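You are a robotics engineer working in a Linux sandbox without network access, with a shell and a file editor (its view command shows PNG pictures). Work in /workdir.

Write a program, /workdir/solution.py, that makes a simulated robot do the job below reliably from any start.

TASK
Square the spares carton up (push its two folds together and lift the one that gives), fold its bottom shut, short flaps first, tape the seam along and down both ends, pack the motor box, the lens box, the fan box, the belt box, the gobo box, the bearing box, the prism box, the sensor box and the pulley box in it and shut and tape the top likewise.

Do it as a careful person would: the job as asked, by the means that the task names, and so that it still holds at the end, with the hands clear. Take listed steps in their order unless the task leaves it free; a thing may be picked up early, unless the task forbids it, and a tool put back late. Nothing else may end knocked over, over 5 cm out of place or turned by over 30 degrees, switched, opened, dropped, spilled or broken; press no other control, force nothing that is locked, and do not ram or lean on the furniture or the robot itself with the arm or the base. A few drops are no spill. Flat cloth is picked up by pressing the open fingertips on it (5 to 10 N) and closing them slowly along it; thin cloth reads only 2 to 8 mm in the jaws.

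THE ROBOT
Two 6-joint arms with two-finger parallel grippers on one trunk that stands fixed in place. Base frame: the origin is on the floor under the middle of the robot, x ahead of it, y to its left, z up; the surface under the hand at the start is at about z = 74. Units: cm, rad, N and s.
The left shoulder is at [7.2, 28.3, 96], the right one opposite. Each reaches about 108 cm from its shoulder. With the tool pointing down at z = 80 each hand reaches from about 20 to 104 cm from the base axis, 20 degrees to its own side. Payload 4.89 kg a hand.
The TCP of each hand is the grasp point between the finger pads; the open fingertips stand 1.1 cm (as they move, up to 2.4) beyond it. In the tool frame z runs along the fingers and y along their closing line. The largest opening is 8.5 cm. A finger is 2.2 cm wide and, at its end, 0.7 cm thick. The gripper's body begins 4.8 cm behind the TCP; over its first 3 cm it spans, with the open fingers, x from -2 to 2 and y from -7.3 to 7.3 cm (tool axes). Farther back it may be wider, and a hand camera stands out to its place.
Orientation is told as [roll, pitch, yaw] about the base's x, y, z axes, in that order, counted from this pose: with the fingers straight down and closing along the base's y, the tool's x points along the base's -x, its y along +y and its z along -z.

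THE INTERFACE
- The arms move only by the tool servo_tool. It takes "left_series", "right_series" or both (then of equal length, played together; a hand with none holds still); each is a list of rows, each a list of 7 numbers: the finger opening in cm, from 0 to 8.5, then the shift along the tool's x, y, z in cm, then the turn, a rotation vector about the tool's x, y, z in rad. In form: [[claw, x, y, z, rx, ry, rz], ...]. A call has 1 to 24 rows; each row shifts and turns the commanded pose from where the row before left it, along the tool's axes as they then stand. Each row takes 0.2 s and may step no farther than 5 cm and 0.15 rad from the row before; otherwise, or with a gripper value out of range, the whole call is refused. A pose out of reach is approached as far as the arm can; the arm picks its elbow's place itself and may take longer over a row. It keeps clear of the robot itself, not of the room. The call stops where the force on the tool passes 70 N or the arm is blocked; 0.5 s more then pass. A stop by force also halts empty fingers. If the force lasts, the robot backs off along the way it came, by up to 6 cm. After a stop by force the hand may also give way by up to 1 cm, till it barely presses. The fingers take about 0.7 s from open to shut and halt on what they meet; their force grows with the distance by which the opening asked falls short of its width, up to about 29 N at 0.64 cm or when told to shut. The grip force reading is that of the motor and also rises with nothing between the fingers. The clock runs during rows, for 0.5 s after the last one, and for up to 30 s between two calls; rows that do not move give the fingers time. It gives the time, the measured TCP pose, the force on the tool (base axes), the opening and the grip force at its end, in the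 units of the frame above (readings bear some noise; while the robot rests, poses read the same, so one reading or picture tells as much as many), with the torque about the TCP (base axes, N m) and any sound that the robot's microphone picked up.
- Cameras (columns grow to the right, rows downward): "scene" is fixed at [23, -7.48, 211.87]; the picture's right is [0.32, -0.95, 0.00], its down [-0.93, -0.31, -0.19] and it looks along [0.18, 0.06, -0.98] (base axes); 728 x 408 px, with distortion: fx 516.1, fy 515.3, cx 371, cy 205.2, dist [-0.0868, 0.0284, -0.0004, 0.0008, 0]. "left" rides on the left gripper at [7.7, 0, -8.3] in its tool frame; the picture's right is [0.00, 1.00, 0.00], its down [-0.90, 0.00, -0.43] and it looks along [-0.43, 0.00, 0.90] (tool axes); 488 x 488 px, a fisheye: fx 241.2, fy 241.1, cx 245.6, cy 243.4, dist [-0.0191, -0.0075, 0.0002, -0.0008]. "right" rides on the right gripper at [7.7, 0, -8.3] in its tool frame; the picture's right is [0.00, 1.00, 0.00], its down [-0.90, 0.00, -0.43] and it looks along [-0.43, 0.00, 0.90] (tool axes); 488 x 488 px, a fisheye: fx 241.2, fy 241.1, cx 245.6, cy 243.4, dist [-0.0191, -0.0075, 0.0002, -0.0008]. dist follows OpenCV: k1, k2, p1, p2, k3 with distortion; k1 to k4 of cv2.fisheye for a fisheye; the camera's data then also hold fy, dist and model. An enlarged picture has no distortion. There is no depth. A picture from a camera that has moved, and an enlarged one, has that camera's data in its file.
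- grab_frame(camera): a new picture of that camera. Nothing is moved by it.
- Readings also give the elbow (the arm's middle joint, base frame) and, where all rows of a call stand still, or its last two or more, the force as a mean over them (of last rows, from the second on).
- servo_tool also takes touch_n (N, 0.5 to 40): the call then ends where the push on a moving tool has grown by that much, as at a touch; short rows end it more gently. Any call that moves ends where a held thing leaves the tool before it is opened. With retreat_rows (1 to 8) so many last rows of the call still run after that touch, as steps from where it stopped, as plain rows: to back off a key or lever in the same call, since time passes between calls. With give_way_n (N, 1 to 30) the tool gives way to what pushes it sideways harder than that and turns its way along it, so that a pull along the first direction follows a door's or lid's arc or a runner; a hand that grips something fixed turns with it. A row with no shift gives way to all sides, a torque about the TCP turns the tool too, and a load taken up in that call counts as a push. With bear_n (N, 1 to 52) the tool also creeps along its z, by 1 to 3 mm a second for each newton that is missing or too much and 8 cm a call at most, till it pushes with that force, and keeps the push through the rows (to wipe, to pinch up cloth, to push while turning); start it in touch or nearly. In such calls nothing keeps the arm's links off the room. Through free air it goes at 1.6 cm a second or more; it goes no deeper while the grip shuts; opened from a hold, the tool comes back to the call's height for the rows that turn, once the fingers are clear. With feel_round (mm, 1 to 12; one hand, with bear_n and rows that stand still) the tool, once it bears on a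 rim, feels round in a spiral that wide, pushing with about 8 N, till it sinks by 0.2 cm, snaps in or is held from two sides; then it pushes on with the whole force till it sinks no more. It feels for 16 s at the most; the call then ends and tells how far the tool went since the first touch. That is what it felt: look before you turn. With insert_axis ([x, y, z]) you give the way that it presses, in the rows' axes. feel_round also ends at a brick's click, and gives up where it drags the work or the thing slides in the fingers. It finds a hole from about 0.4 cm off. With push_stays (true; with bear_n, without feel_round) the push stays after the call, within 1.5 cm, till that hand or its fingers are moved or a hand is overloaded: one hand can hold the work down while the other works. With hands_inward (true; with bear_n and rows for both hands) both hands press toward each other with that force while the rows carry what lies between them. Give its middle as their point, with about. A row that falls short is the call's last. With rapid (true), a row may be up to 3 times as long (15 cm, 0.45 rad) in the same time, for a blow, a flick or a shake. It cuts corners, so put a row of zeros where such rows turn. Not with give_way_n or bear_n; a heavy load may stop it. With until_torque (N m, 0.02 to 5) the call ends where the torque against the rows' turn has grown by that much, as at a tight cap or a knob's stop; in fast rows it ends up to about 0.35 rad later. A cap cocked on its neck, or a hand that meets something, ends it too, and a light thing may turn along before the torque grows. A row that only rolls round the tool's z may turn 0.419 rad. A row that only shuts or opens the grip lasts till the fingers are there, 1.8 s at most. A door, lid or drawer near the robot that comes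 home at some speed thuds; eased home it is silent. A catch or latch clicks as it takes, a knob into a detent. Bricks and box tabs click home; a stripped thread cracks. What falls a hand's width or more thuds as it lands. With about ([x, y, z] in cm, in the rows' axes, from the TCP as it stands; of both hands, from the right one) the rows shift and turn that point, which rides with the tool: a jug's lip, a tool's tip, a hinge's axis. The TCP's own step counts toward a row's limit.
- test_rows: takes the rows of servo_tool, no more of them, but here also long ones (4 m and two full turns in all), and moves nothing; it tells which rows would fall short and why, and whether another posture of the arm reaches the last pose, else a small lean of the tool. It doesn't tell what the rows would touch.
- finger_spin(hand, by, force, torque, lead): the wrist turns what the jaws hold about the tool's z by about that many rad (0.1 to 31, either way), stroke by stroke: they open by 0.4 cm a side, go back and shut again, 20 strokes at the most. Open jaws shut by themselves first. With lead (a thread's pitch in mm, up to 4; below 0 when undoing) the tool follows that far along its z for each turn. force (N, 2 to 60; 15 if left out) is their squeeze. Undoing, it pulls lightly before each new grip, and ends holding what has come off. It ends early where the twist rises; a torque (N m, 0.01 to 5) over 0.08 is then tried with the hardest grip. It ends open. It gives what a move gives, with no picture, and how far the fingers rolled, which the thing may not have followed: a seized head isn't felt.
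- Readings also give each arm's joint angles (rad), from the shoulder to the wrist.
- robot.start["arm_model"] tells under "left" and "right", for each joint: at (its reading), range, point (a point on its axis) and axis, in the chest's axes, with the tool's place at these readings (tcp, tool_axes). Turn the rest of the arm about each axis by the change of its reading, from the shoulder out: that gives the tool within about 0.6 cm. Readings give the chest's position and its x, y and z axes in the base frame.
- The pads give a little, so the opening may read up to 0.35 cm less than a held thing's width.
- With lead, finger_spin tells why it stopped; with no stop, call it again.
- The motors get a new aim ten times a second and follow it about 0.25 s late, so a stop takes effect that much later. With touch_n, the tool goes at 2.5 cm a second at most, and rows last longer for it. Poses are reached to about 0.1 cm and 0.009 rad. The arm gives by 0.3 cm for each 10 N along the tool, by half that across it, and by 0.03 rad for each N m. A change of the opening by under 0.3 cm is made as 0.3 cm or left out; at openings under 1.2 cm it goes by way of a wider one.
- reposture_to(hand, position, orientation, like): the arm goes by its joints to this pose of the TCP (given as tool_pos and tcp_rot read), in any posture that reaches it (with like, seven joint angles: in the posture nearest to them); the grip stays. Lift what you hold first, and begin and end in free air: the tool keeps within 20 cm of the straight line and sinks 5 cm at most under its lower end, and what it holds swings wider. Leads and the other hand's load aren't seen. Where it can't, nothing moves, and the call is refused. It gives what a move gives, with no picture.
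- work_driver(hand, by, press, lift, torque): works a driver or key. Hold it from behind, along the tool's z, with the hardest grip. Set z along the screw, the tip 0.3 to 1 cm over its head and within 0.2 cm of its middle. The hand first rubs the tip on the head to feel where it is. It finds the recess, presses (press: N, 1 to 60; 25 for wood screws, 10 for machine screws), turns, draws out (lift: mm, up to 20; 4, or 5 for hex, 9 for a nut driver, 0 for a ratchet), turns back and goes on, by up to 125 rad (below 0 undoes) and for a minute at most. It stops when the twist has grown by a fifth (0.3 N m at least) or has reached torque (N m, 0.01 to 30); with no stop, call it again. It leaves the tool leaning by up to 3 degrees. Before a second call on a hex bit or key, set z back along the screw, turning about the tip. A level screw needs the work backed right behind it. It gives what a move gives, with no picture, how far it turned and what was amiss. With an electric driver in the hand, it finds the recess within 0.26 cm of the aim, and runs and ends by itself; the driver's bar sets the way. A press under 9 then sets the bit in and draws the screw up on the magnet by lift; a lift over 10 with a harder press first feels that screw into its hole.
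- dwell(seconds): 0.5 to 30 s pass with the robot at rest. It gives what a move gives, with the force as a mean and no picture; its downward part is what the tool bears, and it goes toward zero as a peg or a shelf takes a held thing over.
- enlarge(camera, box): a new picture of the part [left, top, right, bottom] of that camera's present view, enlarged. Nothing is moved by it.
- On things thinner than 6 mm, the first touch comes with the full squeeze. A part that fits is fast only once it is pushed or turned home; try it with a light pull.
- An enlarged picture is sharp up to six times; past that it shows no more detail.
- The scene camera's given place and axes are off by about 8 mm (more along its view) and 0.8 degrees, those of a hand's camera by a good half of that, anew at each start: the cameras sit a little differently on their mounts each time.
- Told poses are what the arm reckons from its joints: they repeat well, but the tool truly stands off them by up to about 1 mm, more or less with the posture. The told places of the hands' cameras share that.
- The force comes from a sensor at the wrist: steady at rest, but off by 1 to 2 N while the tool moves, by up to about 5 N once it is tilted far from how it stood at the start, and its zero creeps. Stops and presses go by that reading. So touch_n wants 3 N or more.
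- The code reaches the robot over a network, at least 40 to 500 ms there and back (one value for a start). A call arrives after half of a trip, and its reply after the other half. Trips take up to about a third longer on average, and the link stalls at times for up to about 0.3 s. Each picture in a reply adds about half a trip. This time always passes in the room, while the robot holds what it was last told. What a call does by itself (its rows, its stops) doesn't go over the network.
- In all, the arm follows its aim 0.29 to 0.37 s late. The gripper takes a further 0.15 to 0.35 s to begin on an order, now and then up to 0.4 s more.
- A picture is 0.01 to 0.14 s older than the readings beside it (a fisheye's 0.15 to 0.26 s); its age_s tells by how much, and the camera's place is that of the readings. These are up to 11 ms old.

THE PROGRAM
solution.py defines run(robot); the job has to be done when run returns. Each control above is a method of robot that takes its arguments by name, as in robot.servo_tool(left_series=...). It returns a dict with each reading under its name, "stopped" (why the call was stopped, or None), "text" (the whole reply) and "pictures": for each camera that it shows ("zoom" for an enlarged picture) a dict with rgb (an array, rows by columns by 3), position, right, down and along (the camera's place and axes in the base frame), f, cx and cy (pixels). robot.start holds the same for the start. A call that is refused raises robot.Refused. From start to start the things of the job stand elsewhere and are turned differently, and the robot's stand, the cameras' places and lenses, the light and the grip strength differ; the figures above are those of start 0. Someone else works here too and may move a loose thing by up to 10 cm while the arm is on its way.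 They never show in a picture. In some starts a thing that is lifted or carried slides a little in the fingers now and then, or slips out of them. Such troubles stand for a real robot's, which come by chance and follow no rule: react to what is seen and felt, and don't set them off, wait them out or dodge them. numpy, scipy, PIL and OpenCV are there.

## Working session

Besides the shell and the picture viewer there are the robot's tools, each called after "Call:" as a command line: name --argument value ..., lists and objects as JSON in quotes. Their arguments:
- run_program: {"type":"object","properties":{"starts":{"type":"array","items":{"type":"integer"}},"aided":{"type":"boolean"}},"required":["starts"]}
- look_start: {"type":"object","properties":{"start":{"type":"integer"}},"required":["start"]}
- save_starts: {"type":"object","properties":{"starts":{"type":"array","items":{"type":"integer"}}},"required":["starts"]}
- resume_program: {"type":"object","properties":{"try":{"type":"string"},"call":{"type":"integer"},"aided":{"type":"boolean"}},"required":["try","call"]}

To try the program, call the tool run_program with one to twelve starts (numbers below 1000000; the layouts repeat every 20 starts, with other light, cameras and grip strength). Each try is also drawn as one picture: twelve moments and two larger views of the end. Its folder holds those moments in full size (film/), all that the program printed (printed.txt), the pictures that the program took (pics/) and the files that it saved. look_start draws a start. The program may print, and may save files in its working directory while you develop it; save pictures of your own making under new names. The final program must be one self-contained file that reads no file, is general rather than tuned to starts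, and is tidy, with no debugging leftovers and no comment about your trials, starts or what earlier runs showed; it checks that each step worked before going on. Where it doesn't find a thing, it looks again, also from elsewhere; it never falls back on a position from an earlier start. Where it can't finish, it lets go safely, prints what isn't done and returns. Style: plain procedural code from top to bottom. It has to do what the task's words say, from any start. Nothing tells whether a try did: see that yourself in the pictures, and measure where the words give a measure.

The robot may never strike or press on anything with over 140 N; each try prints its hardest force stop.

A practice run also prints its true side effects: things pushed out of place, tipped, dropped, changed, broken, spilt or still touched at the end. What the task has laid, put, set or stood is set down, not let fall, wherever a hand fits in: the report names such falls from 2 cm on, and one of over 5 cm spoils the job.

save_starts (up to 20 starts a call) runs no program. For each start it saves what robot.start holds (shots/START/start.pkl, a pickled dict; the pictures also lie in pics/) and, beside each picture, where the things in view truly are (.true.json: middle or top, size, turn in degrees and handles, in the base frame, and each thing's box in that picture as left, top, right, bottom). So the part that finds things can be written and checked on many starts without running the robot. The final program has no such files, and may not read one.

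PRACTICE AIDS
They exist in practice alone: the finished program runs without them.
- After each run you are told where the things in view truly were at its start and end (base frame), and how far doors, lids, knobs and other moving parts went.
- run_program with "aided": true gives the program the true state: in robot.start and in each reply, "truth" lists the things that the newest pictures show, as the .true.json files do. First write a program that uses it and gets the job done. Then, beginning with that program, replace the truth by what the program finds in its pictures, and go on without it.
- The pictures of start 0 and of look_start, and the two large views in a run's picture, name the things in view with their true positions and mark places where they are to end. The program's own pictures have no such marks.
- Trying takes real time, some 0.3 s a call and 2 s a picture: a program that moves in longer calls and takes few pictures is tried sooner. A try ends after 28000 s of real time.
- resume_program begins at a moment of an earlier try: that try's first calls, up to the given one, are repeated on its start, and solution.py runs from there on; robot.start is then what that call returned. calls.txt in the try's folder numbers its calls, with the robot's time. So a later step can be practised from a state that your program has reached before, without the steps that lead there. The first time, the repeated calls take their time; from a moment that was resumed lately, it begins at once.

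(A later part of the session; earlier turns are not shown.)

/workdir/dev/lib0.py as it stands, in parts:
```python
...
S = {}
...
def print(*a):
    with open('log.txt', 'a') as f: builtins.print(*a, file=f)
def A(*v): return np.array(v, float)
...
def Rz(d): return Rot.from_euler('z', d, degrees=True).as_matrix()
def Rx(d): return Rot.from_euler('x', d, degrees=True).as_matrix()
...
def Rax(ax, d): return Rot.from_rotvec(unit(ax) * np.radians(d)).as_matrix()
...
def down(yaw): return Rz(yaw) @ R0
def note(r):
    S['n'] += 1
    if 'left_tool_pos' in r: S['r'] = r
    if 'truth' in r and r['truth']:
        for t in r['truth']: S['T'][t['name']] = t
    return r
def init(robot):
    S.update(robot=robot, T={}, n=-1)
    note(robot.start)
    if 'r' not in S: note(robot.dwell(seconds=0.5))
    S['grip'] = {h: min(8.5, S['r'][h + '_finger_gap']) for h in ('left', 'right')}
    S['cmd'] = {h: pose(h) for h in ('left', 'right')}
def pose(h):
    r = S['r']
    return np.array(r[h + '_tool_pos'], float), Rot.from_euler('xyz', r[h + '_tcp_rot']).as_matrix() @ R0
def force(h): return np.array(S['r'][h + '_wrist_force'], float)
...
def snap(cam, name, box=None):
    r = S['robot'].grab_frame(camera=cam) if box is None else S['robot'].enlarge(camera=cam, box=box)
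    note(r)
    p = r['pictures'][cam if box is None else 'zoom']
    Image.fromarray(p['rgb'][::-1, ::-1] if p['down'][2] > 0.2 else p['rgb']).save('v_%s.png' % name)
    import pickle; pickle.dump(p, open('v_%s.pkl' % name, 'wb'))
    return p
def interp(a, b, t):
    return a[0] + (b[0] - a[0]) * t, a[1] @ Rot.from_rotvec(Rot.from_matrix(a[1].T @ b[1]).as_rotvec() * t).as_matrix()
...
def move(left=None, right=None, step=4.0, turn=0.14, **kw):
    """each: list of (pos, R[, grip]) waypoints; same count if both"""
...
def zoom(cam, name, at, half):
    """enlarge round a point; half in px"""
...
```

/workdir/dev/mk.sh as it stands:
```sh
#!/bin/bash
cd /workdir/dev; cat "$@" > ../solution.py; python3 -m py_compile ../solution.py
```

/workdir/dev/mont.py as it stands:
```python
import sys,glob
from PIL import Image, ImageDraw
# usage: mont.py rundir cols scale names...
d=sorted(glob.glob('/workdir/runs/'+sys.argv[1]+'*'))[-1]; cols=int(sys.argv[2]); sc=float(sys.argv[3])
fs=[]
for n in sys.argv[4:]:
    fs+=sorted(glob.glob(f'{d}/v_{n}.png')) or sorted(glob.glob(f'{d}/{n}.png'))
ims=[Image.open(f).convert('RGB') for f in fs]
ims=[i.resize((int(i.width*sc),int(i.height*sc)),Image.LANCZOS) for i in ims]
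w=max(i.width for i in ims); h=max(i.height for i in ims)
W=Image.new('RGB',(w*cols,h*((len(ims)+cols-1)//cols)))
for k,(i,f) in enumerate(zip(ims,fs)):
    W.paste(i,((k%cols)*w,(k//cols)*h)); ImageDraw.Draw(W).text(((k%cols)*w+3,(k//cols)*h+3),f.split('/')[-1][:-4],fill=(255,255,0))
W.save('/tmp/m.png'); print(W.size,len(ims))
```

View /tmp/m.png

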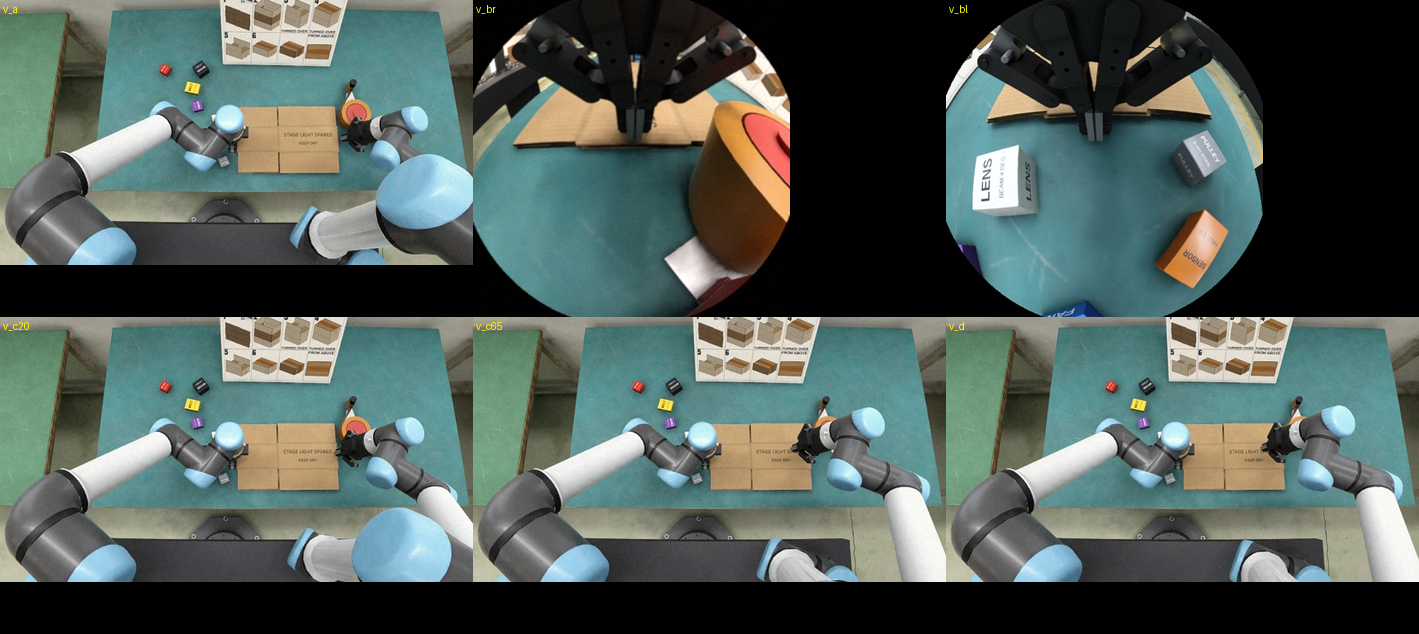

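```bash
cd /workdir/dev; cat >> lib0.py <<'E'
def angs():
    return ' '.join('%s=%.0f'%(''.join(w[0] for w in n.split()[2:]),t['now']) for n,t in sorted(S['T'].items()) if 'now' in t)
def see(name, cam='scene', at=None, half=100):
    old = S['T']; S['T'] = {}
    snap(cam, name) if at is None else zoom(cam, name, at, half)
    c = S['T'].get('spares carton', {}); print('  ', name, '#%d' % S['n'], c.get('centre'), c.get('yaw'), c.get('tilt'), 'in', S['T'].get('spares carton inside', {}).get('top'), angs())
    S['T'] = {**old, **S['T']}
def st2(tag):
    print(tag, '#%d' % S['n'], 'L', pose('left')[0].round(1), force('left'), 'R', pose('right')[0].round(1), force('right'), (S['r']['stopped'] or '')[:60], [l[:100] for l in S['r']['text'].split('\n') if not (l.startswith('left') or l.startswith('right') or l.startswith('chest') or l.startswith('time') or l.startswith('stopped'))] or '')
def tip(p, R, d=2.4): return (np.asarray(p, float) - R[:, 2] * d, R)
E
cat > e3.py <<'E'
def run(robot):
    init(robot)
    C=np.array(S['T']['spares carton']['centre']); x=C[0]; yl=C[1]+11; yh=C[1]-11
    RL=down(-90); RR=down(90)
    move(left=[(A(x,yl+1.6,90),RL,0),(A(x,yl+1.6,78),RL)],right=[(A(x,yh-17,90),RR,0),(A(x,yh-17,78),RR)]); st2('over')
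    move(left=(A(x,yl+1.6,74),RL),step=0.5,touch_n=4); st2('tl')
    move(left=(S['cmd']['left'][0]+A(0,0,0.1),RL))
    move(right=(A(x,yh-17,74),RR),step=0.5,touch_n=4); st2('tr')
    z0=S['cmd']['right'][0][2]+0.1
    move(right=(A(x,yh-17,z0),RR))
    move(right=(A(x,yh-13,z0),RR),step=0.2,touch_n=10); st2('push')
    see('b')
    move(right=(S['cmd']['right'][0]+A(0,0.2,0),RR)); st2('push')
    p=S['cmd']['right'][0]
    con=p+A(0,1.1,-2.4+0.8); off=p-con
    for a in (5,10,15,20,35,50,65,80,90):
        Rt=Rx(min(a,20)*2)
        q=con+A(0,15*(1-np.cos(np.radians(a))),15*np.sin(np.radians(a))*(1 if a<=20 else 0.8))
        move(right=(q+Rt@off,Rt@RR),step=0.5,turn=0.05); st2('arc%d'%a); see('c%d'%a)
    move(right=(q+Rt@off+A(0,-5,0),Rt@RR),step=1); see('d')
E
./mk.sh lib0.py e3.py
```

```text
(no output)
```

Call:
run_program --starts '[0]' --aided true

```text
start 0: the program ran to its end; ended at 36 s after 28 calls; force stops 2, the hardest at 76 N; side effects: sp carton right is still touched; picture: runs/008_start0/film.png
truly, at the start (base frame, cm): spares carton middle [46.0, -9.5, 74.2], turned -90.0 degrees; motor box middle [63.1, 11.8, 75.8], turned 100.0 degrees; spares carton inside top [41.8, -9.5, 81.8], turned -90.0 degrees; lens box middle [52.2, 30.8, 75.6], turned 163.0 degrees; fan box middle [35.6, 8.6, 75.2], turned 57.0 degrees; belt box middle [70.4, 11.7, 75.1], turned 138.0 degrees; gobo box middle [49.8, 12.4, 75.0], turned -85.0 degrees; bearing box middle [64.1, -5.2, 75.4], turned -148.0 degrees; prism box middle [38.6, 20.4, 75.5], turned 104.0 degrees; sensor box middle [62.1, 26.1, 75.0], turned 176.0 degrees; pulley box middle [48.8, 21.8, 75.3], turned -110.0 degrees; spares carton back top flap middle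 [54.6, -24.5, 75.1], turned to 0.0 degrees (shut 90.0, open 0.0); carton leaflet middle [88.9, -15.0, 87.3], turned -90.0 degrees; spares carton front top flap middle [54.6, -9.5, 74.2], turned to 0.0 degrees (shut 90.0, open 0.0); spares carton left top flap middle [54.2, -6.0, 74.8], turned to 0.0 degrees (shut 90.0, open 0.0); spares carton back wall middle [46.0, -24.5, 75.1], turned to 178.0 degrees (shut 90.0, open 0.0)
truly, at the end (base frame, cm): spares carton middle [46.0, -5.8, 77.9], turned -90.0 degrees; motor box middle [63.1, 11.8, 75.8], turned 100.0 degrees; spares carton inside top [41.8, -3.2, 85.1], turned -90.0 degrees; lens box middle [52.2, 30.8, 75.6], turned 163.0 degrees; fan box middle [35.6, 8.6, 75.2], turned 57.0 degrees; belt box middle [70.4, 11.7, 75.1], turned 138.0 degrees; gobo box middle [49.8, 12.4, 75.0], turned -85.0 degrees; bearing box middle [64.1, -5.2, 75.4], turned -148.0 degrees; prism box middle [38.6, 20.4, 75.5], turned 104.0 degrees; sensor box middle [62.1, 26.1, 75.0], turned 176.0 degrees; pulley box middle [48.8, 21.8, 75.3], turned -110.0 degrees; spares carton right wall middle [46.1, -21.9, 86.6], turned to 20.2 degrees (shut 90.0, open 0.0); spares carton left wall middle [46.0, -1.0, 79.3], turned to 20.2 degrees (shut 90.0, open 0.0); spares carton right bottom flap middle [37.8, -21.9, 86.6], turned to -0.0 degrees (shut 90.0, open 0.0); spares carton back wall middle [46.1, -17.1, 88.0], turned to 159.8 degrees (shut 90.0, open 0.0); spares carton right top flap middle [54.3, -21.8, 86.6], turned to -0.0 degrees (shut 90.0, open 0.0)
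truly, parts that move: spares carton back top flap turns from 90 (shut) to 0 (open) degrees: 0 at the start, 0 to 0 on the way, 0 at the end; spares carton front top flap turns from 90 (shut) to 0 (open) degrees: 0 at the start, 0 to 0 on the way, 0 at the end; spares carton left top flap turns from 90 (shut) to 0 (open) degrees: 0 at the start, 0 to 0 on the way, 0 at the end; spares carton back wall turns from 90 (shut) to 0 (open) degrees: 178 at the start, 159.6 to 178 on the way, 159.8 at the end; spares carton left wall turns from 90 (shut) to 0 (open) degrees: 2 at the start, 2 to 20.4 on the way, 20.2 at the end; spares carton left bottom flap turns from 90 (shut) to 0 (open) degrees: 0 at the start, 0 to 0 on the way, 0 at the end; spares carton back bottom flap turns from 90 (shut) to 0 (open) degrees: 0 at the start, 0 to 0 on the way, 0 at the end; spares carton right top flap turns from 90 (shut) to 0 (open) degrees: -0 at the start, -0 to -0 on the way, -0 at the end
```

```bash
cd /workdir/dev; cat ../runs/008*/log.txt | cut -c1-150; python3 mont.py 008 2 0.8 c20 c50 c90 d
```

```text
over #1 L [46.  3. 78.] [0.8 0.3 0.3] R [ 46.  -37.5  78. ] [ 0.3 -0.1 -0.2]  
tl #2 L [46.   3.1 76.4] [ 0.1 -0.1  2. ] R [ 46.  -37.5  78. ] [-0.2  0.  -0.1] stopped in row 5 (left hand): the force on the tool changed  
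tr #4 L [46.   3.1 76.5] [0.  0.8 0.3] R [ 46.  -37.5  76.4] [0.4 0.1 0.9] stopped in row 6 (right hand): the force on the tool changed 
push #6 L [46.   3.3 76.5] [0.2 1.  0.4] R [ 46.  -35.9  76.5] [ 0.2 -1.  -0.2] stopped in row 12 (right hand): the force on the tool change 
   b #7 [46.0, -8.8, 74.2] -90.0 0 in [41.8, -8.8, 81.9] bw=178 lbf=0 ltf=0 lw=2
push #8 L [46.   3.4 76.5] [0.3 3.7 0.4] R [ 46.  -35.8  76.5] [ 0.7 -4.5  0.1]  
arc5 #9 L [46.   3.4 76.5] [0.1 5.2 0.9] R [ 46.1 -36.   77.6] [ 0.8 -4.6 -1.1]  
   c5 #10 [46.0, -8.6, 74.6] -90.0 2 in [41.8, -8.4, 82.2] bw=178 lbf=0 ltf=0 lw=2
arc10 #11 L [46.   3.5 76.5] [0.2 6.8 0.9] R [ 46.  -36.2  78.7] [ 0.  -6.  -1.1]  
   c10 #12 [46.0, -8.6, 75.0] -90.0 4 in [41.8, -8.0, 82.6] bw=178 lbf=0 ltf=0 lw=2
arc15 #13 L [46.   3.3 76.5] [0.1 1.9 0.3] R [ 46.  -35.9  79.6] [-0.1 -0.8 -1.8]  
   c15 #14 [46.0, -8.8, 75.6] -90.0 7 in [41.8, -7.8, 83.2] bw=178 lbf=0 ltf=0 lw=2
arc20 #15 L [46.   3.3 76.5] [-0.1  1.4  0.3] R [ 45.9 -35.6  80.6] [-0.1 -0.2 -2. ]  
   c20 #16 [46.0, -8.7, 76.0] -90.0 10 in [41.8, -7.4, 83.6] bw=178 lbf=0 ltf=0 lw=2
arc35 #17 L [46.   3.3 76.5] [0.2 1.2 0.2] R [ 46.  -33.8  82.3] [ 0.  -1.2 -1.6]  
   c35 #18 [46.0, -8.6, 76.9] -90.0 14 in [41.8, -6.6, 84.3] bbf=0 bw=178 lbf=0 ltf=0 lw=2
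arc50 #19 L [46.   3.8 76.5] [ 0.  18.   1.7] R [ 46.2 -32.   85.1] [ -0.2 -24.6   7.1]  
   c50 #20 [46.1, -7.7, 77.8] -90.0 20 in [41.8, -5.2, 85.1] bbf=0 bw=178 lbf=0 ltf=0 lw=2
arc65 #21 L [46.   4.6 76.5] [0.7 2.5 0.6] R [ 46.4 -30.1  87.7] [ 0.3 -3.5 -0.5] stopped in row 8 (right hand): the force on the tool passed  ['stops
   c65 #22 [46.1, -6.6, 78.6] -89.0 24 in [41.9, -3.6, 85.6] bbf=0 bw=178 lbf=0 ltf=0 lw=2
arc80 #23 L [45.9  5.7 76.5] [0.3 0.1 0.2] R [ 46.5 -28.1  88.7] [-0.1 -1.1 -2. ] stopped in row 10 (right hand): the force on the tool passed ['stops
   c80 #24 [46.1, -6.9, 78.0] -90.0 20 in [41.9, -4.2, 85.2] bw=160 lbf=0 lw=20 rbf=-0 rtf=-0
arc90 #25 L [46.   5.8 76.5] [-0.1  0.1  0. ] R [ 46.  -21.6  87.4] [ 0.  -0.8 -1.1]  ['stops so far: 2, the hardest at 76 N']
   c90 #26 [46.0, -5.3, 79.1] -90.0 27 in [41.8, -1.8, 86.0] bw=160 ltf=0 lw=20 rbf=-0 rtf=-0
   d #28 [46.0, -5.8, 77.9] -90.0 20 in [41.8, -3.2, 85.1] bw=160 ltf=0 lw=20 rbf=-0 rtf=-0
(1164, 652) 4
```

View /tmp/m.png

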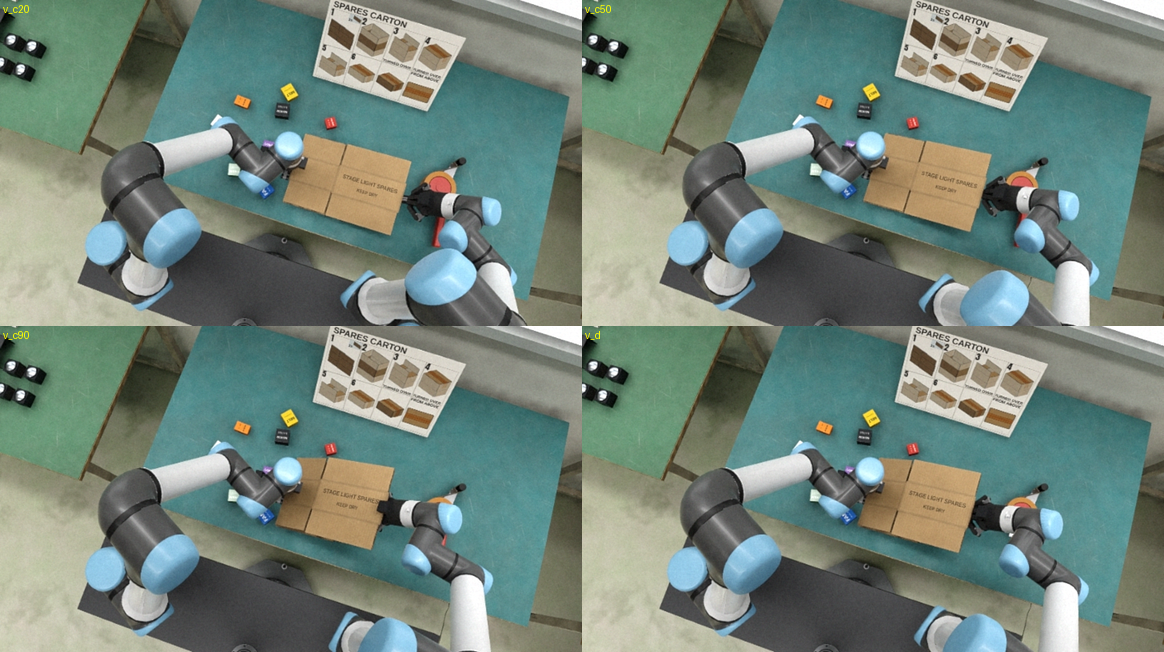

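```bash
cd /workdir/dev; sed -i "s/'%s=%.0f'%(''.join/'%s=%.1f'%(''.join/" lib0.py
cat > e3.py <<'E'
def run(robot):
    init(robot)
    C=np.array(S['T']['spares carton']['centre']); x=C[0]; yl=C[1]+11; yh=C[1]-11
    RL=down(-90); RR=down(90)
    move(left=[(A(x,yl+1.6,90),RL,0),(A(x,yl+1.6,78),RL),(A(x,yl+1.6,76.55),RL)],right=[(A(x,yh-17,90),RR,0),(A(x,yh-17,78),RR),(A(x,yh-17,76.55),RR)]); st2('over')
    move(right=(A(x,yh-13,76.55),RR),step=0.2,touch_n=10); st2('push')
    see('b')
    for i in range(30):
        p=S['cmd']['right'][0]
        F=-force('right')[1]
        d=A(0,0.25,0) if F<40 else A(0,0.05,0.5)
        move(right=(p+d,RR)); st2('push')
        if i%2: see('c%02d'%i)
        if S['r']['stopped']: break
E
./mk.sh lib0.py e3.py
```

```text
(no output)
```

Call:
run_program --starts '[0]' --aided true

```text
start 0: the program ran to its end; ended at 39 s after 48 calls; force stops 0; side effects: sp carton right is still touched; sp carton left is still touched; picture: runs/009_start0/film.png
truly, at the start (base frame, cm): spares carton middle [46.0, -9.5, 74.2], turned -90.0 degrees; motor box middle [63.1, 11.8, 75.8], turned 100.0 degrees; spares carton inside top [41.8, -9.5, 81.8], turned -90.0 degrees; lens box middle [52.2, 30.8, 75.6], turned 163.0 degrees; fan box middle [35.6, 8.6, 75.2], turned 57.0 degrees; belt box middle [70.4, 11.7, 75.1], turned 138.0 degrees; gobo box middle [49.8, 12.4, 75.0], turned -85.0 degrees; bearing box middle [64.1, -5.2, 75.4], turned -148.0 degrees; prism box middle [38.6, 20.4, 75.5], turned 104.0 degrees; sensor box middle [62.1, 26.1, 75.0], turned 176.0 degrees; pulley box middle [48.8, 21.8, 75.3], turned -110.0 degrees; spares carton back top flap middle [54.6, -24.5, 75.1], turned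 to 0.0 degrees (shut 90.0, open 0.0); carton leaflet middle [88.9, -15.0, 87.3], turned -90.0 degrees; spares carton front top flap middle [54.6, -9.5, 74.2], turned to 0.0 degrees (shut 90.0, open 0.0); spares carton left top flap middle [54.2, -6.0, 74.8], turned to 0.0 degrees (shut 90.0, open 0.0); spares carton back wall middle [46.0, -24.5, 75.1], turned to 178.0 degrees (shut 90.0, open 0.0)
truly, at the end (base frame, cm): spares carton middle [46.0, -7.6, 74.2], turned -90.0 degrees; motor box middle [63.1, 11.8, 75.8], turned 100.0 degrees; spares carton inside top [41.8, -7.6, 81.9], turned -90.0 degrees; lens box middle [52.2, 30.8, 75.6], turned 163.0 degrees; fan box middle [35.6, 8.6, 75.2], turned 57.0 degrees; belt box middle [70.4, 11.7, 75.1], turned 138.0 degrees; gobo box middle [49.8, 12.4, 75.0], turned -85.0 degrees; bearing box middle [64.1, -5.2, 75.4], turned -148.0 degrees; prism box middle [38.6, 20.4, 75.5], turned 104.0 degrees; sensor box middle [62.1, 26.1, 75.0], turned 176.0 degrees; pulley box middle [48.8, 21.8, 75.3], turned -110.0 degrees; spares carton left wall middle [46.0, -2.7, 78.7], turned to 33.8 degrees (shut 90.0, open 0.0); spares carton right wall middle [46.2, -24.9, 78.4], turned to 33.7 degrees (shut 90.0, open 0.0); spares carton left top flap middle [54.3, -2.6, 78.7], turned to 0.0 degrees (shut 90.0, open 0.0); spares carton left bottom flap middle [37.8, -2.7, 78.7], turned to 0.0 degrees (shut 90.0, open 0.0); spares carton back wall middle [46.1, -20.0, 82.9], turned to 146.3 degrees (shut 90.0, open 0.0)
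truly, parts that move: spares carton back top flap turns from 90 (shut) to 0 (open) degrees: 0 at the start, 0 to 0 on the way, 0 at the end; spares carton front top flap turns from 90 (shut) to 0 (open) degrees: 0 at the start, 0 to 0 on the way, 0 at the end; spares carton left top flap turns from 90 (shut) to 0 (open) degrees: 0 at the start, 0 to 0 on the way, 0 at the end; spares carton back wall turns from 90 (shut) to 0 (open) degrees: 178 at the start, 146.3 to 178 on the way, 146.3 at the end; spares carton left wall turns from 90 (shut) to 0 (open) degrees: 2 at the start, 2 to 33.8 on the way, 33.8 at the end; spares carton left bottom flap turns from 90 (shut) to 0 (open) degrees: 0 at the start, 0 to 0 on the way, 0 at the end; spares carton back bottom flap turns from 90 (shut) to 0 (open) degrees: 0 at the start, 0 to 0 on the way, 0 at the end; spares carton right bottom flap turns from 90 (shut) to 0 (open) degrees: -0 at the start, -0 to -0 on the way, -0 at the end
```

```bash
cd /workdir/dev; cat ../runs/009*/log.txt | cut -c1-110
```

```text
over #1 L [46.   3.  76.5] [0.3 0.2 0.3] R [ 45.9 -37.5  76.6] [0.  0.  0.2]  
push #2 L [46.   3.4 76.4] [0.3 1.5 1.1] R [ 46.  -35.8  76.6] [ 0.3 -1.4 -0.2] stopped in row 12 (right hand)
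   b #3 [46.0, -8.7, 74.2] -90.0 0 in [41.8, -8.7, 81.9] bw=178.0 lbf=0.0 ltf=0.0 lw=2.0
push #4 L [46.   3.4 76.4] [-0.4  3.9  1.2] R [ 46.  -35.8  76.6] [-0.8 -6.6  1.3]  
push #5 L [46.   3.5 76.4] [-0.3  8.1  1.3] R [ 46.  -35.6  76.6] [ 0.3 -9.  -0.3]  
   c01 #6 [46.0, -8.5, 74.2] -90.0 0 in [41.8, -8.5, 81.9] bw=178.0 lbf=0.0 ltf=0.0 lw=2.0
push #7 L [46.   3.6 76.4] [-0.4 11.1  1.9] R [ 46.  -35.5  76.6] [  0.4 -12.8   0.1]  
push #8 L [46.   3.7 76.4] [-0.1 14.6  2.2] R [ 46.1 -35.3  76.7] [ -0.2 -16.9  -0.1]  
   c03 #9 [46.0, -8.3, 74.2] -90.0 0 in [41.8, -8.3, 81.9] bw=178.0 lbf=0.0 ltf=0.0 lw=2.0
push #10 L [46.   3.8 76.5] [ 0.3 18.4  3.2] R [ 46.1 -35.2  76.6] [  1.4 -21.9   1.1]  
push #11 L [46.   4.  76.5] [ 0.6 22.9  3.4] R [ 46.1 -35.1  76.6] [  0.7 -27.    1.1]  
   c05 #12 [46.0, -8.0, 74.2] -90.0 0 in [41.8, -8.1, 81.9] bw=178.0 lbf=0.0 ltf=0.0 lw=2.0
push #13 L [46.   4.1 76.5] [-0.2 26.6  3.7] R [ 46.  -35.   76.7] [  0.2 -30.4   0.5]  
push #14 L [46.   4.2 76.5] [ 0.2 30.   4.1] R [ 46.1 -34.9  76.6] [  0.2 -35.3   0.6]  
   c07 #15 [46.0, -7.8, 74.2] -90.0 0 in [41.8, -7.8, 81.9] bw=178.0 lbf=0.0 ltf=0.0 lw=2.0
push #16 L [46.   4.3 76.5] [ 0.1 33.7  4.9] R [ 46.1 -34.7  76.6] [ -0.3 -39.2   0.9]  
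push #17 L [46.   4.4 76.4] [-0.2 37.1  5.8] R [ 46.1 -34.6  76.7] [  0.5 -44.    0.8]  
   c09 #18 [46.0, -7.5, 74.2] -90.0 0 in [41.8, -7.6, 81.9] bw=178.0 lbf=0.0 ltf=0.0 lw=2.0
push #19 L [46.   4.5 76.4] [-0.1 37.7  5.8] R [ 46.  -34.5  77.2] [  0.8 -43.8   1.3]  
push #20 L [46.   4.5 76.4] [ 0.  37.9  5.2] R [ 46.1 -34.5  77.8] [  0.4 -44.3   2.4]  
   c11 #21 [46.0, -7.5, 74.2] -90.0 0 in [41.8, -7.5, 81.9] bw=173.8 lbf=0.0 ltf=0.0 lw=6.2
push #22 L [46.   4.5 76.4] [-0.1 38.1  6.1] R [ 46.  -34.4  78.2] [  1.2 -42.7   3.3]  
push #23 L [46.   4.5 76.4] [ 0.3 38.4  5.9] R [ 46.1 -34.3  78.8] [  0.5 -40.4   4.3]  
   c13 #24 [46.0, -7.5, 74.2] -90.0 0 in [41.8, -7.6, 81.9] bw=169.7 lbf=0.0 ltf=0.0 lw=10.3
push #25 L [46.   4.5 76.4] [-0.1 38.5  6.4] R [ 46.1 -34.2  79.3] [ -0.5 -40.2   4.9]  
push #26 L [46.   4.5 76.4] [ 0.2 38.4  5.6] R [ 46.1 -34.1  79.9] [ -0.2 -38.3   6.3]  
   c15 #27 [46.0, -7.6, 74.2] -90.0 0 in [41.8, -7.6, 81.9] bw=165.4 lbf=0.0 ltf=0.0 lw=14.6
push #28 L [46.   4.5 76.4] [ 0.3 38.6  5.7] R [ 46.1 -34.1  80. ] [ -3.1 -45.1   7.4]  
push #29 L [46.   4.5 76.4] [-0.1 39.   5.8] R [ 46.1 -34.   80.5] [  0.  -42.9   9.1]  
   c17 #30 [46.0, -7.6, 74.2] -90.0 0 in [41.8, -7.6, 81.9] bw=163.1 lbf=0.0 ltf=0.0 lw=16.9
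push #31 L [46.   4.5 76.5] [ 0.3 38.8  5.8] R [ 46.1 -33.8  81. ] [ -0.3 -39.9   9.4]  
push #32 L [46.   4.5 76.5] [ 0.4 39.2  5.7] R [ 46.1 -33.8  81.1] [ -0.9 -43.9  11.4]  
   c19 #33 [46.0, -7.6, 74.2] -90.0 0 in [41.8, -7.6, 81.9] bw=160.6 lbf=0.0 ltf=0.0 lw=19.4
push #34 L [46.   4.5 76.5] [ 0.7 39.   5.3] R [ 46.1 -33.6  81.6] [ -0.6 -42.2  12.3]  
push #35 L [46.   4.5 76.5] [ 0.4 39.1  5.4] R [ 46.1 -33.4  82.1] [ -0.4 -38.3  12.3]  
   c21 #36 [46.0, -7.5, 74.2] -90.0 0 in [41.8, -7.6, 81.9] bbf=0.0 bw=156.5 lbf=0.0 ltf=0.0 lw=23.5
push #37 L [46.   4.5 76.5] [ 0.4 39.3  5.7] R [ 46.1 -33.4  82.2] [ -1.3 -43.2  14. ]  
push #38 L [46.   4.5 76.5] [ 0.4 39.3  5.7] R [ 46.1 -33.2  82.7] [ -2.6 -39.5  14.4]  
   c23 #39 [46.0, -7.5, 74.2] -90.0 0 in [41.8, -7.6, 81.9] bbf=0.0 bw=154.1 lbf=0.0 ltf=0.0 lw=25.9
push #40 L [46.   4.5 76.5] [ 0.7 39.6  5.5] R [ 46.1 -33.1  82.8] [ -3.1 -45.   17.6]  
push #41 L [46.   4.5 76.5] [ 0.  39.5  5.4] R [ 46.1 -32.9  83.2] [ -1.9 -38.6  16.8]  
   c25 #42 [46.0, -7.5, 74.2] -90.0 0 in [41.8, -7.6, 81.9] bbf=0.0 bw=151.5 lbf=0.0 ltf=0.0 lw=28.5
push #43 L [46.   4.5 76.5] [ 0.7 39.9  5. ] R [ 46.2 -32.8  83.4] [ -2.8 -45.8  20.5]  
push #44 L [46.   4.5 76.5] [-0.2 40.5  6.3] R [ 46.2 -32.6  83.9] [ -1.6 -39.6  18.7]  
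   c27 #45 [46.0, -7.6, 74.2] -90.0 0 in [41.8, -7.6, 81.9] bw=148.8 lbf=0.0 ltf=0.0 lw=31.2 rbf=-0.0
push #46 L [46.   4.5 76.5] [ 0.5 40.   5.7] R [ 46.2 -32.5  84. ] [ -2.9 -43.8  22.3]  
push #47 L [46.   4.5 76.5] [ 0.2 40.   5.4] R [ 46.2 -32.3  84.4] [ -2.1 -38.2  20.6]  
   c29 #48 [46.0, -7.6, 74.2] -90.0 0 in [41.8, -7.6, 81.9] bw=146.3 lbf=0.0 ltf=0.0 lw=33.8 rbf=-0.0
```

```bash
cd /workdir/dev
cat > sq0.py <<'E'
def square(C,yaw):
    ex=Rz(yaw)@A(1,0,0); ez=A(0,0,1); ey=np.cross(ez,ex)
    O=A(C[0],C[1],74)
    def P(x,z): return O+ex*x+ez*z
    RL=down(yaw); RR=down(yaw+180)
    move(left=[(P(-12.6,16),RL,0),(P(-12.6,4),RL),(P(-12.6,2.55),RL)],right=[(P(28,16),RR,0),(P(28,4),RR),(P(28,2.55),RR)]); st2('over')
    move(right=(P(24,2.55),RR),step=0.2,touch_n=10); st2('push')
    for i in range(6):
        F=force('right')@ex
        if F>42: break
        move(right=(S['cmd']['right'][0]-ex*min(1.2,(45-F)/17),RR),step=0.4); st2('push')
    xl=(S['cmd']['left'][0]-O)@ex+1.1   # fold at rest
    xr=(S['cmd']['right'][0]-O)@ex-1.1
    over=xl+37-xr; print('overlap',over,xl)
    WL=[];WR=[]
    for a in (5,10,15,20,30,40,50,60,70,80,90):
        d=np.interp(a,[2,10,20,40,90],[over,over,over*0.5,0.5,0.3])
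        t=np.interp(a,[40,70],[0,30]); r=np.radians(a)
        TL=Rax(ey,-t); TR=Rax(ey,t)
        WL.append((P(xl-0.35*np.sin(r),0.15+2.2*np.sin(np.radians(t)))+TL@(-ex*1.1+ez*2.4),TL@RL))
        WR.append((P(xl+22+15*np.cos(r)-d+0.35*np.sin(r),0.15+15*(np.sin(r)-np.sin(np.radians(2)))*np.interp(a,[40,90],[1,0.9]))+TR@(ex*1.1+ez*2.4),TR@RR))
        move(left=WL[-1],right=WR[-1],step=0.6,turn=0.06); st2('arc%d'%a)
        if a in (10,30,60,80,90): see('c%d'%a)
    move(left=(WL[-1][0]-ex*2+ez*2,WL[-1][1]),right=(WR[-1][0]+ex*3,WR[-1][1]),step=1); see('free')
def clamp_pose(c,ax,half,spin,side,tilt=45,gap=6.0):
    # side -1: hand at -ax end. spin: turn about ax
    out=ax*side; T=Rax(ax,spin); t=np.radians(tilt)
    z=T@(-out*np.sin(t)-A(0,0,1)*np.cos(t)); x=T@(out*np.cos(t)-A(0,0,1)*np.sin(t))
    R=np.column_stack([x,np.cross(z,x),z])
    return (c+out*half-z*2.0+x*1.1,R,gap)
def box_true():
    t=S['T']['spares carton']; i=np.array(S['T']['spares carton inside']['top'])
    return t,i
def turn_over(c,ax,z1,deg,c1=None):
    c1=A(c[0],c[1],z1) if c1 is None else c1
    def both(c,half,spin,**kw): return move(left=clamp_pose(c,ax,half,spin,-1),right=clamp_pose(c,ax,half,spin,1),**kw)
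    both(c+A(0,0,4),14,-deg/2); both(c,12.5,-deg/2); both(c,10.9,-deg/2,step=0.3); st2('clamp')
    top=A(c[0],c[1],74+16.5)
    both(top,10.9,-deg/2,step=1.5); st2('up'); see('up')
    for s in np.linspace(-deg/2,deg/2,4)[1:]: both(top,10.9,s,turn=0.08); st2('turn')
    see('turned')
    both(c1+A(0,0,1),10.9,deg/2,step=1.5); both(c1,10.9,deg/2,step=0.3); st2('down')
    both(c1,13,deg/2,step=0.6); see('stood')
    both(c1+A(0,0,6),16,0)
E
cat > e3.py <<'E'
def run(robot):
    init(robot)
    t=S['T']['spares carton']
    square(np.array(t['centre']),t['yaw'])
    t=S['T']['spares carton']; c=np.array(t['centre'])+A(0,0,7.65); ex=Rz(t['yaw'])@A(1,0,0)
    move(left=(S['cmd']['left'][0]+A(0,0,7),S['cmd']['left'][1]))
    turn_over(c,ex,74+12.4,-90)
E
./mk.sh lib0.py sq0.py e3.py
```

```text
(no output)
```

Call:
run_program --starts '[0]' --aided true

```text
start 0: the program ran to its end; ended at 52 s after 38 calls; force stops 0; side effects: none; picture: runs/010_start0/film.png
truly, at the start (base frame, cm): spares carton middle [46.0, -9.5, 74.2], turned -90.0 degrees; motor box middle [63.1, 11.8, 75.8], turned 100.0 degrees; spares carton inside top [41.8, -9.5, 81.8], turned -90.0 degrees; lens box middle [52.2, 30.8, 75.6], turned 163.0 degrees; fan box middle [35.6, 8.6, 75.2], turned 57.0 degrees; belt box middle [70.4, 11.7, 75.1], turned 138.0 degrees; gobo box middle [49.8, 12.4, 75.0], turned -85.0 degrees; bearing box middle [64.1, -5.2, 75.4], turned -148.0 degrees; prism box middle [38.6, 20.4, 75.5], turned 104.0 degrees; sensor box middle [62.1, 26.1, 75.0], turned 176.0 degrees; pulley box middle [48.8, 21.8, 75.3], turned -110.0 degrees; spares carton back top flap middle [54.6, -24.5, 75.1], turned to 0.0 degrees (shut 90.0, open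 0.0); carton leaflet middle [88.9, -15.0, 87.3], turned -90.0 degrees; spares carton front top flap middle [54.6, -9.5, 74.2], turned to 0.0 degrees (shut 90.0, open 0.0); spares carton left top flap middle [54.2, -6.0, 74.8], turned to 0.0 degrees (shut 90.0, open 0.0); spares carton back wall middle [46.0, -24.5, 75.1], turned to 178.0 degrees (shut 90.0, open 0.0)
truly, at the end (base frame, cm): spares carton middle [45.7, -7.2, 74.2], turned -91.0 degrees; motor box middle [63.1, 11.8, 75.8], turned 100.0 degrees; spares carton inside top [41.5, -7.1, 81.9], turned -91.0 degrees; lens box middle [52.2, 30.8, 75.6], turned 163.0 degrees; fan box middle [35.6, 8.6, 75.2], turned 57.0 degrees; belt box middle [70.4, 11.7, 75.1], turned 138.0 degrees; gobo box middle [49.8, 12.4, 75.0], turned -85.0 degrees; bearing box middle [64.1, -5.2, 75.4], turned -148.0 degrees; prism box middle [38.6, 20.4, 75.5], turned 104.0 degrees; sensor box middle [62.1, 26.1, 75.0], turned 176.0 degrees; pulley box middle [48.8, 21.8, 75.3], turned -110.0 degrees; spares carton back wall middle [45.5, -22.0, 76.9], turned to 170.9 degrees (shut 90.0, open 0.0); spares carton right wall middle [45.4, -25.7, 75.4], turned to 9.1 degrees (shut 90.0, open 0.0); spares carton back top flap middle [54.1, -22.2, 76.9], turned to 0.0 degrees (shut 90.0, open 0.0); spares carton right top flap middle [53.7, -25.8, 75.4], turned to -0.2 degrees (shut 90.0, open 0.0); spares carton back bottom flap middle [36.8, -21.9, 76.9], turned to 0.0 degrees (shut 90.0, open 0.0)
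truly, parts that move: spares carton back top flap turns from 90 (shut) to 0 (open) degrees: 0 at the start, 0 to 0 on the way, 0 at the end; spares carton front top flap turns from 90 (shut) to 0 (open) degrees: 0 at the start, 0 to 0 on the way, 0 at the end; spares carton left top flap turns from 90 (shut) to 0 (open) degrees: 0 at the start, 0 to 0 on the way, 0 at the end; spares carton back wall turns from 90 (shut) to 0 (open) degrees: 178 at the start, 130.1 to 178 on the way, 170.9 at the end; spares carton left wall turns from 90 (shut) to 0 (open) degrees: 2 at the start, 2 to 54.7 on the way, 29 at the end; spares carton left bottom flap turns from 90 (shut) to 0 (open) degrees: 0 at the start, 0 to 0 on the way, 0 at the end; spares carton front bottom flap turns from 90 (shut) to 0 (open) degrees: 0 at the start, 0 to 0 on the way, 0 at the end; spares carton back bottom flap turns from 90 (shut) to 0 (open) degrees: 0 at the start, 0 to 0 on the way, 0 at the end
```

```bash
cd /workdir/dev; cat ../runs/010*/log.txt | cut -c1-140; python3 mont.py 010 2 0.8 c90 up turned stood
```

```text
over #1 L [46.   3.1 76.5] [0.4 0.4 0.2] R [ 46.  -37.5  76.6] [-0.2  0.2  0.4]  
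push #2 L [46.   3.3 76.5] [-0.2  1.   0.1] R [ 46.  -35.8  76.6] [ 0.4 -0.8  0. ] stopped in row 12 (right hand): the force on the tool cha
push #3 L [46.   3.8 76.4] [ 0.2 17.   0.8] R [ 46.1 -35.3  76.6] [  0.1 -19.9   1.7]  
push #4 L [46.   4.4 76.5] [-0.2 35.7  4.3] R [ 46.1 -34.6  76.7] [  0.7 -40.2   0.7]  
push #5 L [46.   4.5 76.5] [-0.6 39.5  4.9] R [ 46.1 -34.5  76.7] [  0.1 -44.5   0.5]  
overlap 2.9323529411764753 -11.5
arc5 #6 L [46.   4.5 76.5] [-0.3 39.9  5. ] R [ 46.1 -34.5  77.4] [  0.8 -43.9   1.4]  
arc10 #7 L [46.   4.5 76.4] [-0.4 40.7  5. ] R [ 46.1 -34.3  78.8] [  0.5 -43.7   4.7]  
   c10 #8 [46.1, -7.5, 74.2] -90.0 0 in [41.9, -7.5, 81.8] bw=169.8 lbf=0.0 ltf=0.0 lw=10.2
arc15 #9 L [46.   4.4 76.5] [ 0.7 32.   3.9] R [ 46.  -34.3  80.1] [  0.7 -26.1   3.5]  
arc20 #10 L [46.   4.  76.4] [ 0.3 20.6  1.8] R [ 46.1 -34.3  81.2] [  0.6 -16.3   2.7]  
arc30 #11 L [46.   3.8 76.4] [ 0.3 13.5  0.5] R [ 46.  -33.6  83.6] [  0.4 -10.1   2.4]  
   c30 #12 [46.0, -8.3, 74.2] -90.0 0 in [41.8, -8.3, 81.8] bw=150.3 fbf=0.0 lbf=0.0 ltf=0.0 lw=29.7
arc40 #13 L [46.   3.7 76.4] [0.2 5.9 0.2] R [ 46.  -32.5  85.6] [ 0.7 -4.2  0.4]  
arc50 #14 L [45.9  4.  76.6] [0.5 3.2 0.1] R [ 46.  -31.1  87. ] [ 0.2 -3.6  0.1]  
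arc60 #15 L [46.   4.3 76.7] [-0.1  3.  -0.5] R [ 46.  -29.4  88. ] [ 0.1 -2.8  0.1]  
   c60 #16 [46.0, -8.4, 76.4] -90.0 8 in [41.8, -7.4, 84.1] lbf=0.0 ltf=0.0 lw=44.2 rbf=-0.0 rtf=-0.0
arc70 #17 L [46.   4.7 76.8] [0.4 3.7 0.1] R [ 46.  -27.4  88.5] [ 0.3 -2.7 -0.4]  
arc80 #18 L [46.   4.7 76.8] [0.7 1.6 0.5] R [ 46.  -24.8  88.8] [-0.2 -1.2 -1. ]  
   c80 #19 [46.0, -7.9, 78.9] -90.0 19 in [41.8, -5.4, 86.2] bw=140.9 lbf=0.0 lw=39.1 rbf=-0.0 rtf=-0.0
arc90 #20 L [46.   4.7 76.7] [ 0.6  3.5 -0.4] R [ 46.  -22.4  88.8] [-0.1 -2.9  0.1]  
   c90 #21 [46.0, -7.6, 79.7] -90.0 24 in [41.8, -4.4, 86.7] bw=143.1 lbf=0.0 lw=36.9 rbf=-0.0 rtf=-0.0
   free #23 [46.0, -8.0, 78.5] -90.0 23 in [41.8, -5.0, 85.5] bw=147.8 lbf=0.0 lw=32.2 rbf=-0.0 rtf=-0.0
clamp #27 L [45.6  5.9 88.6] [-0.6  2.   4.2] R [ 45.6 -24.1  90.6] [ 0.4 -1.8 -1.9]  
up #28 L [45.6  5.9 92.9] [-0.2  1.5  3.3] R [ 45.5 -24.1  94.9] [ 0.1 -1.5 -2.1]  
   up #29 [45.6, -6.7, 80.1] -92.0 33 in [41.5, -2.4, 86.6] btf=0.0 bw=150.9 rbf=-0.0 rtf=-0.0 rw=29.1
turn #30 L [45.8  5.9 93.1] [0.3 1.8 2.6] R [ 45.8 -24.1  95.1] [-0.3 -0.4 -2.1]  
turn #31 L [46.2  5.9 93.1] [1.6 1.9 2.8] R [ 46.2 -24.1  95.1] [-0.6 -0.6 -1.4]  
turn #32 L [46.5  5.8 92.9] [1.8 3.7 2.5] R [ 46.5 -24.1  94.9] [-1.1 -0.2 -2.1]  
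   turned #33 [46.5, -6.3, 80.1] -86.0 33 in [42.1, -2.5, 86.6] bbf=0.0 bw=151.0 rbf=-0.0 rtf=-0.0 rw=29.0
down #35 L [46.5  6.  88.8] [2.5 3.4 2.7] R [ 46.5 -24.1  90.8] [-0.3 -0.5 -0.8]  
   stood #37 [45.9, -6.7, 78.7] -90.0 25 in [41.7, -3.5, 85.7] bw=151.0 lw=29.0 rbf=-0.0 rtf=-0.0 rw=29.0
(1164, 652) 4
```

View /tmp/m.png

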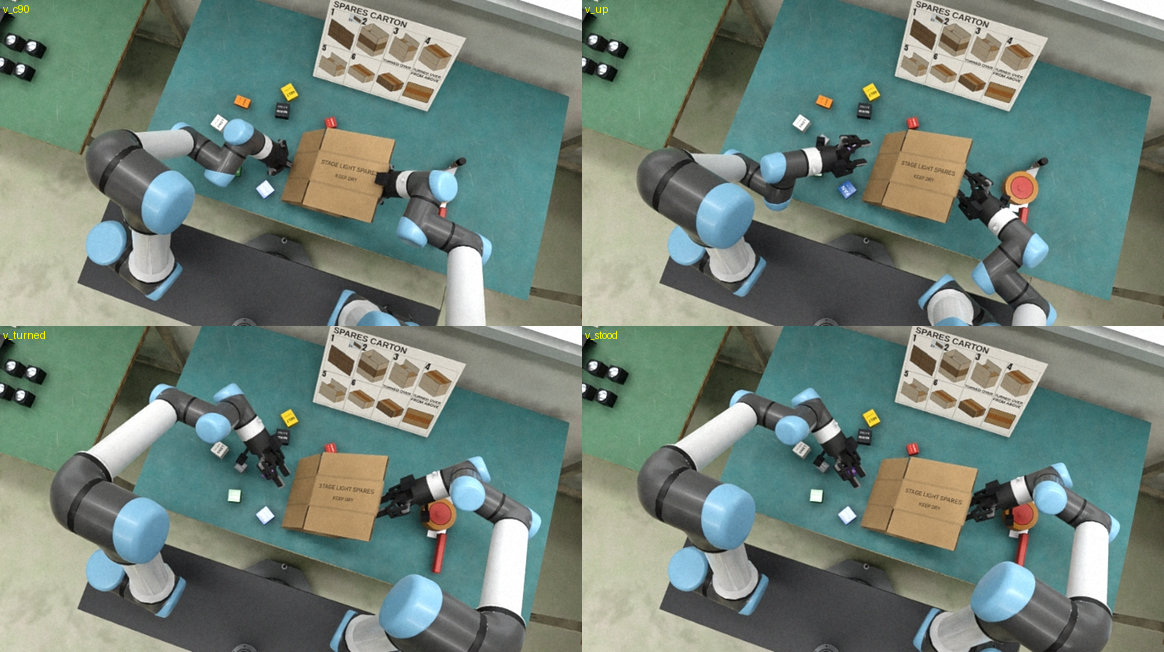

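```bash
cd /workdir/dev; python3 - <<'E'
s=open('sq0.py').read()
i=s.index('    WL=[];WR=[]'); j=s.index('def clamp_pose')
s=s[:i]+'''    def at(a,out=0):
        d=np.interp(a,[2,10,20,40,90],[over,over,over*0.55,0.7,0.4])-out
        t=np.interp(a,[40,70,90,130],[0,15,30,65]); r=np.radians(a)
        TL=Rax(ey,-t); TR=Rax(ey,-np.interp(a,[20,60,90,130],[0,15,20,40]))
        return dict(left=(P(xl-0.35*np.sin(r),0.15+2.2*np.sin(np.radians(t)))+TL@(-ex*1.1+ez*2.4),TL@RL),
          right=(P(xl+22+15*np.cos(r)-d+0.35*np.sin(r),0.95+15*(np.sin(r)-np.sin(np.radians(2)))-0.5*np.sin(r))+TR@(ex*1.1+ez*(1.6-0.5*np.sin(r))),TR@RR))
    return at
'''+s[j:]
open('sq0.py','w').write(s)
E
cat > e3.py <<'E'
def run(robot):
    init(robot)
    t=S['T']['spares carton']
    at=square(np.array(t['centre']),t['yaw'])
    for a in (5,10,15,20,30,40,50,60,70,80,90):
        move(**at(a),step=0.6,turn=0.06); st2('arc%d'%a)
        if a in (40,60,80,90): see('c%d'%a)
    for a in (85,80,70,60):
        move(**at(a),step=0.6,turn=0.06); st2('back%d'%a); see('b%d'%a)
    for a in (70,80,90,100,110,120):
        move(**at(a),step=0.6,turn=0.06); st2('arc%d'%a)
    see('o120')
    for a in (110,100,90,80,70):
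        move(**at(a),step=0.6,turn=0.06); st2('back%d'%a); see('e%d'%a)
    note(robot.dwell(seconds=10)); see('late')
E
./mk.sh lib0.py sq0.py e3.py
```

```text
(no output)
```

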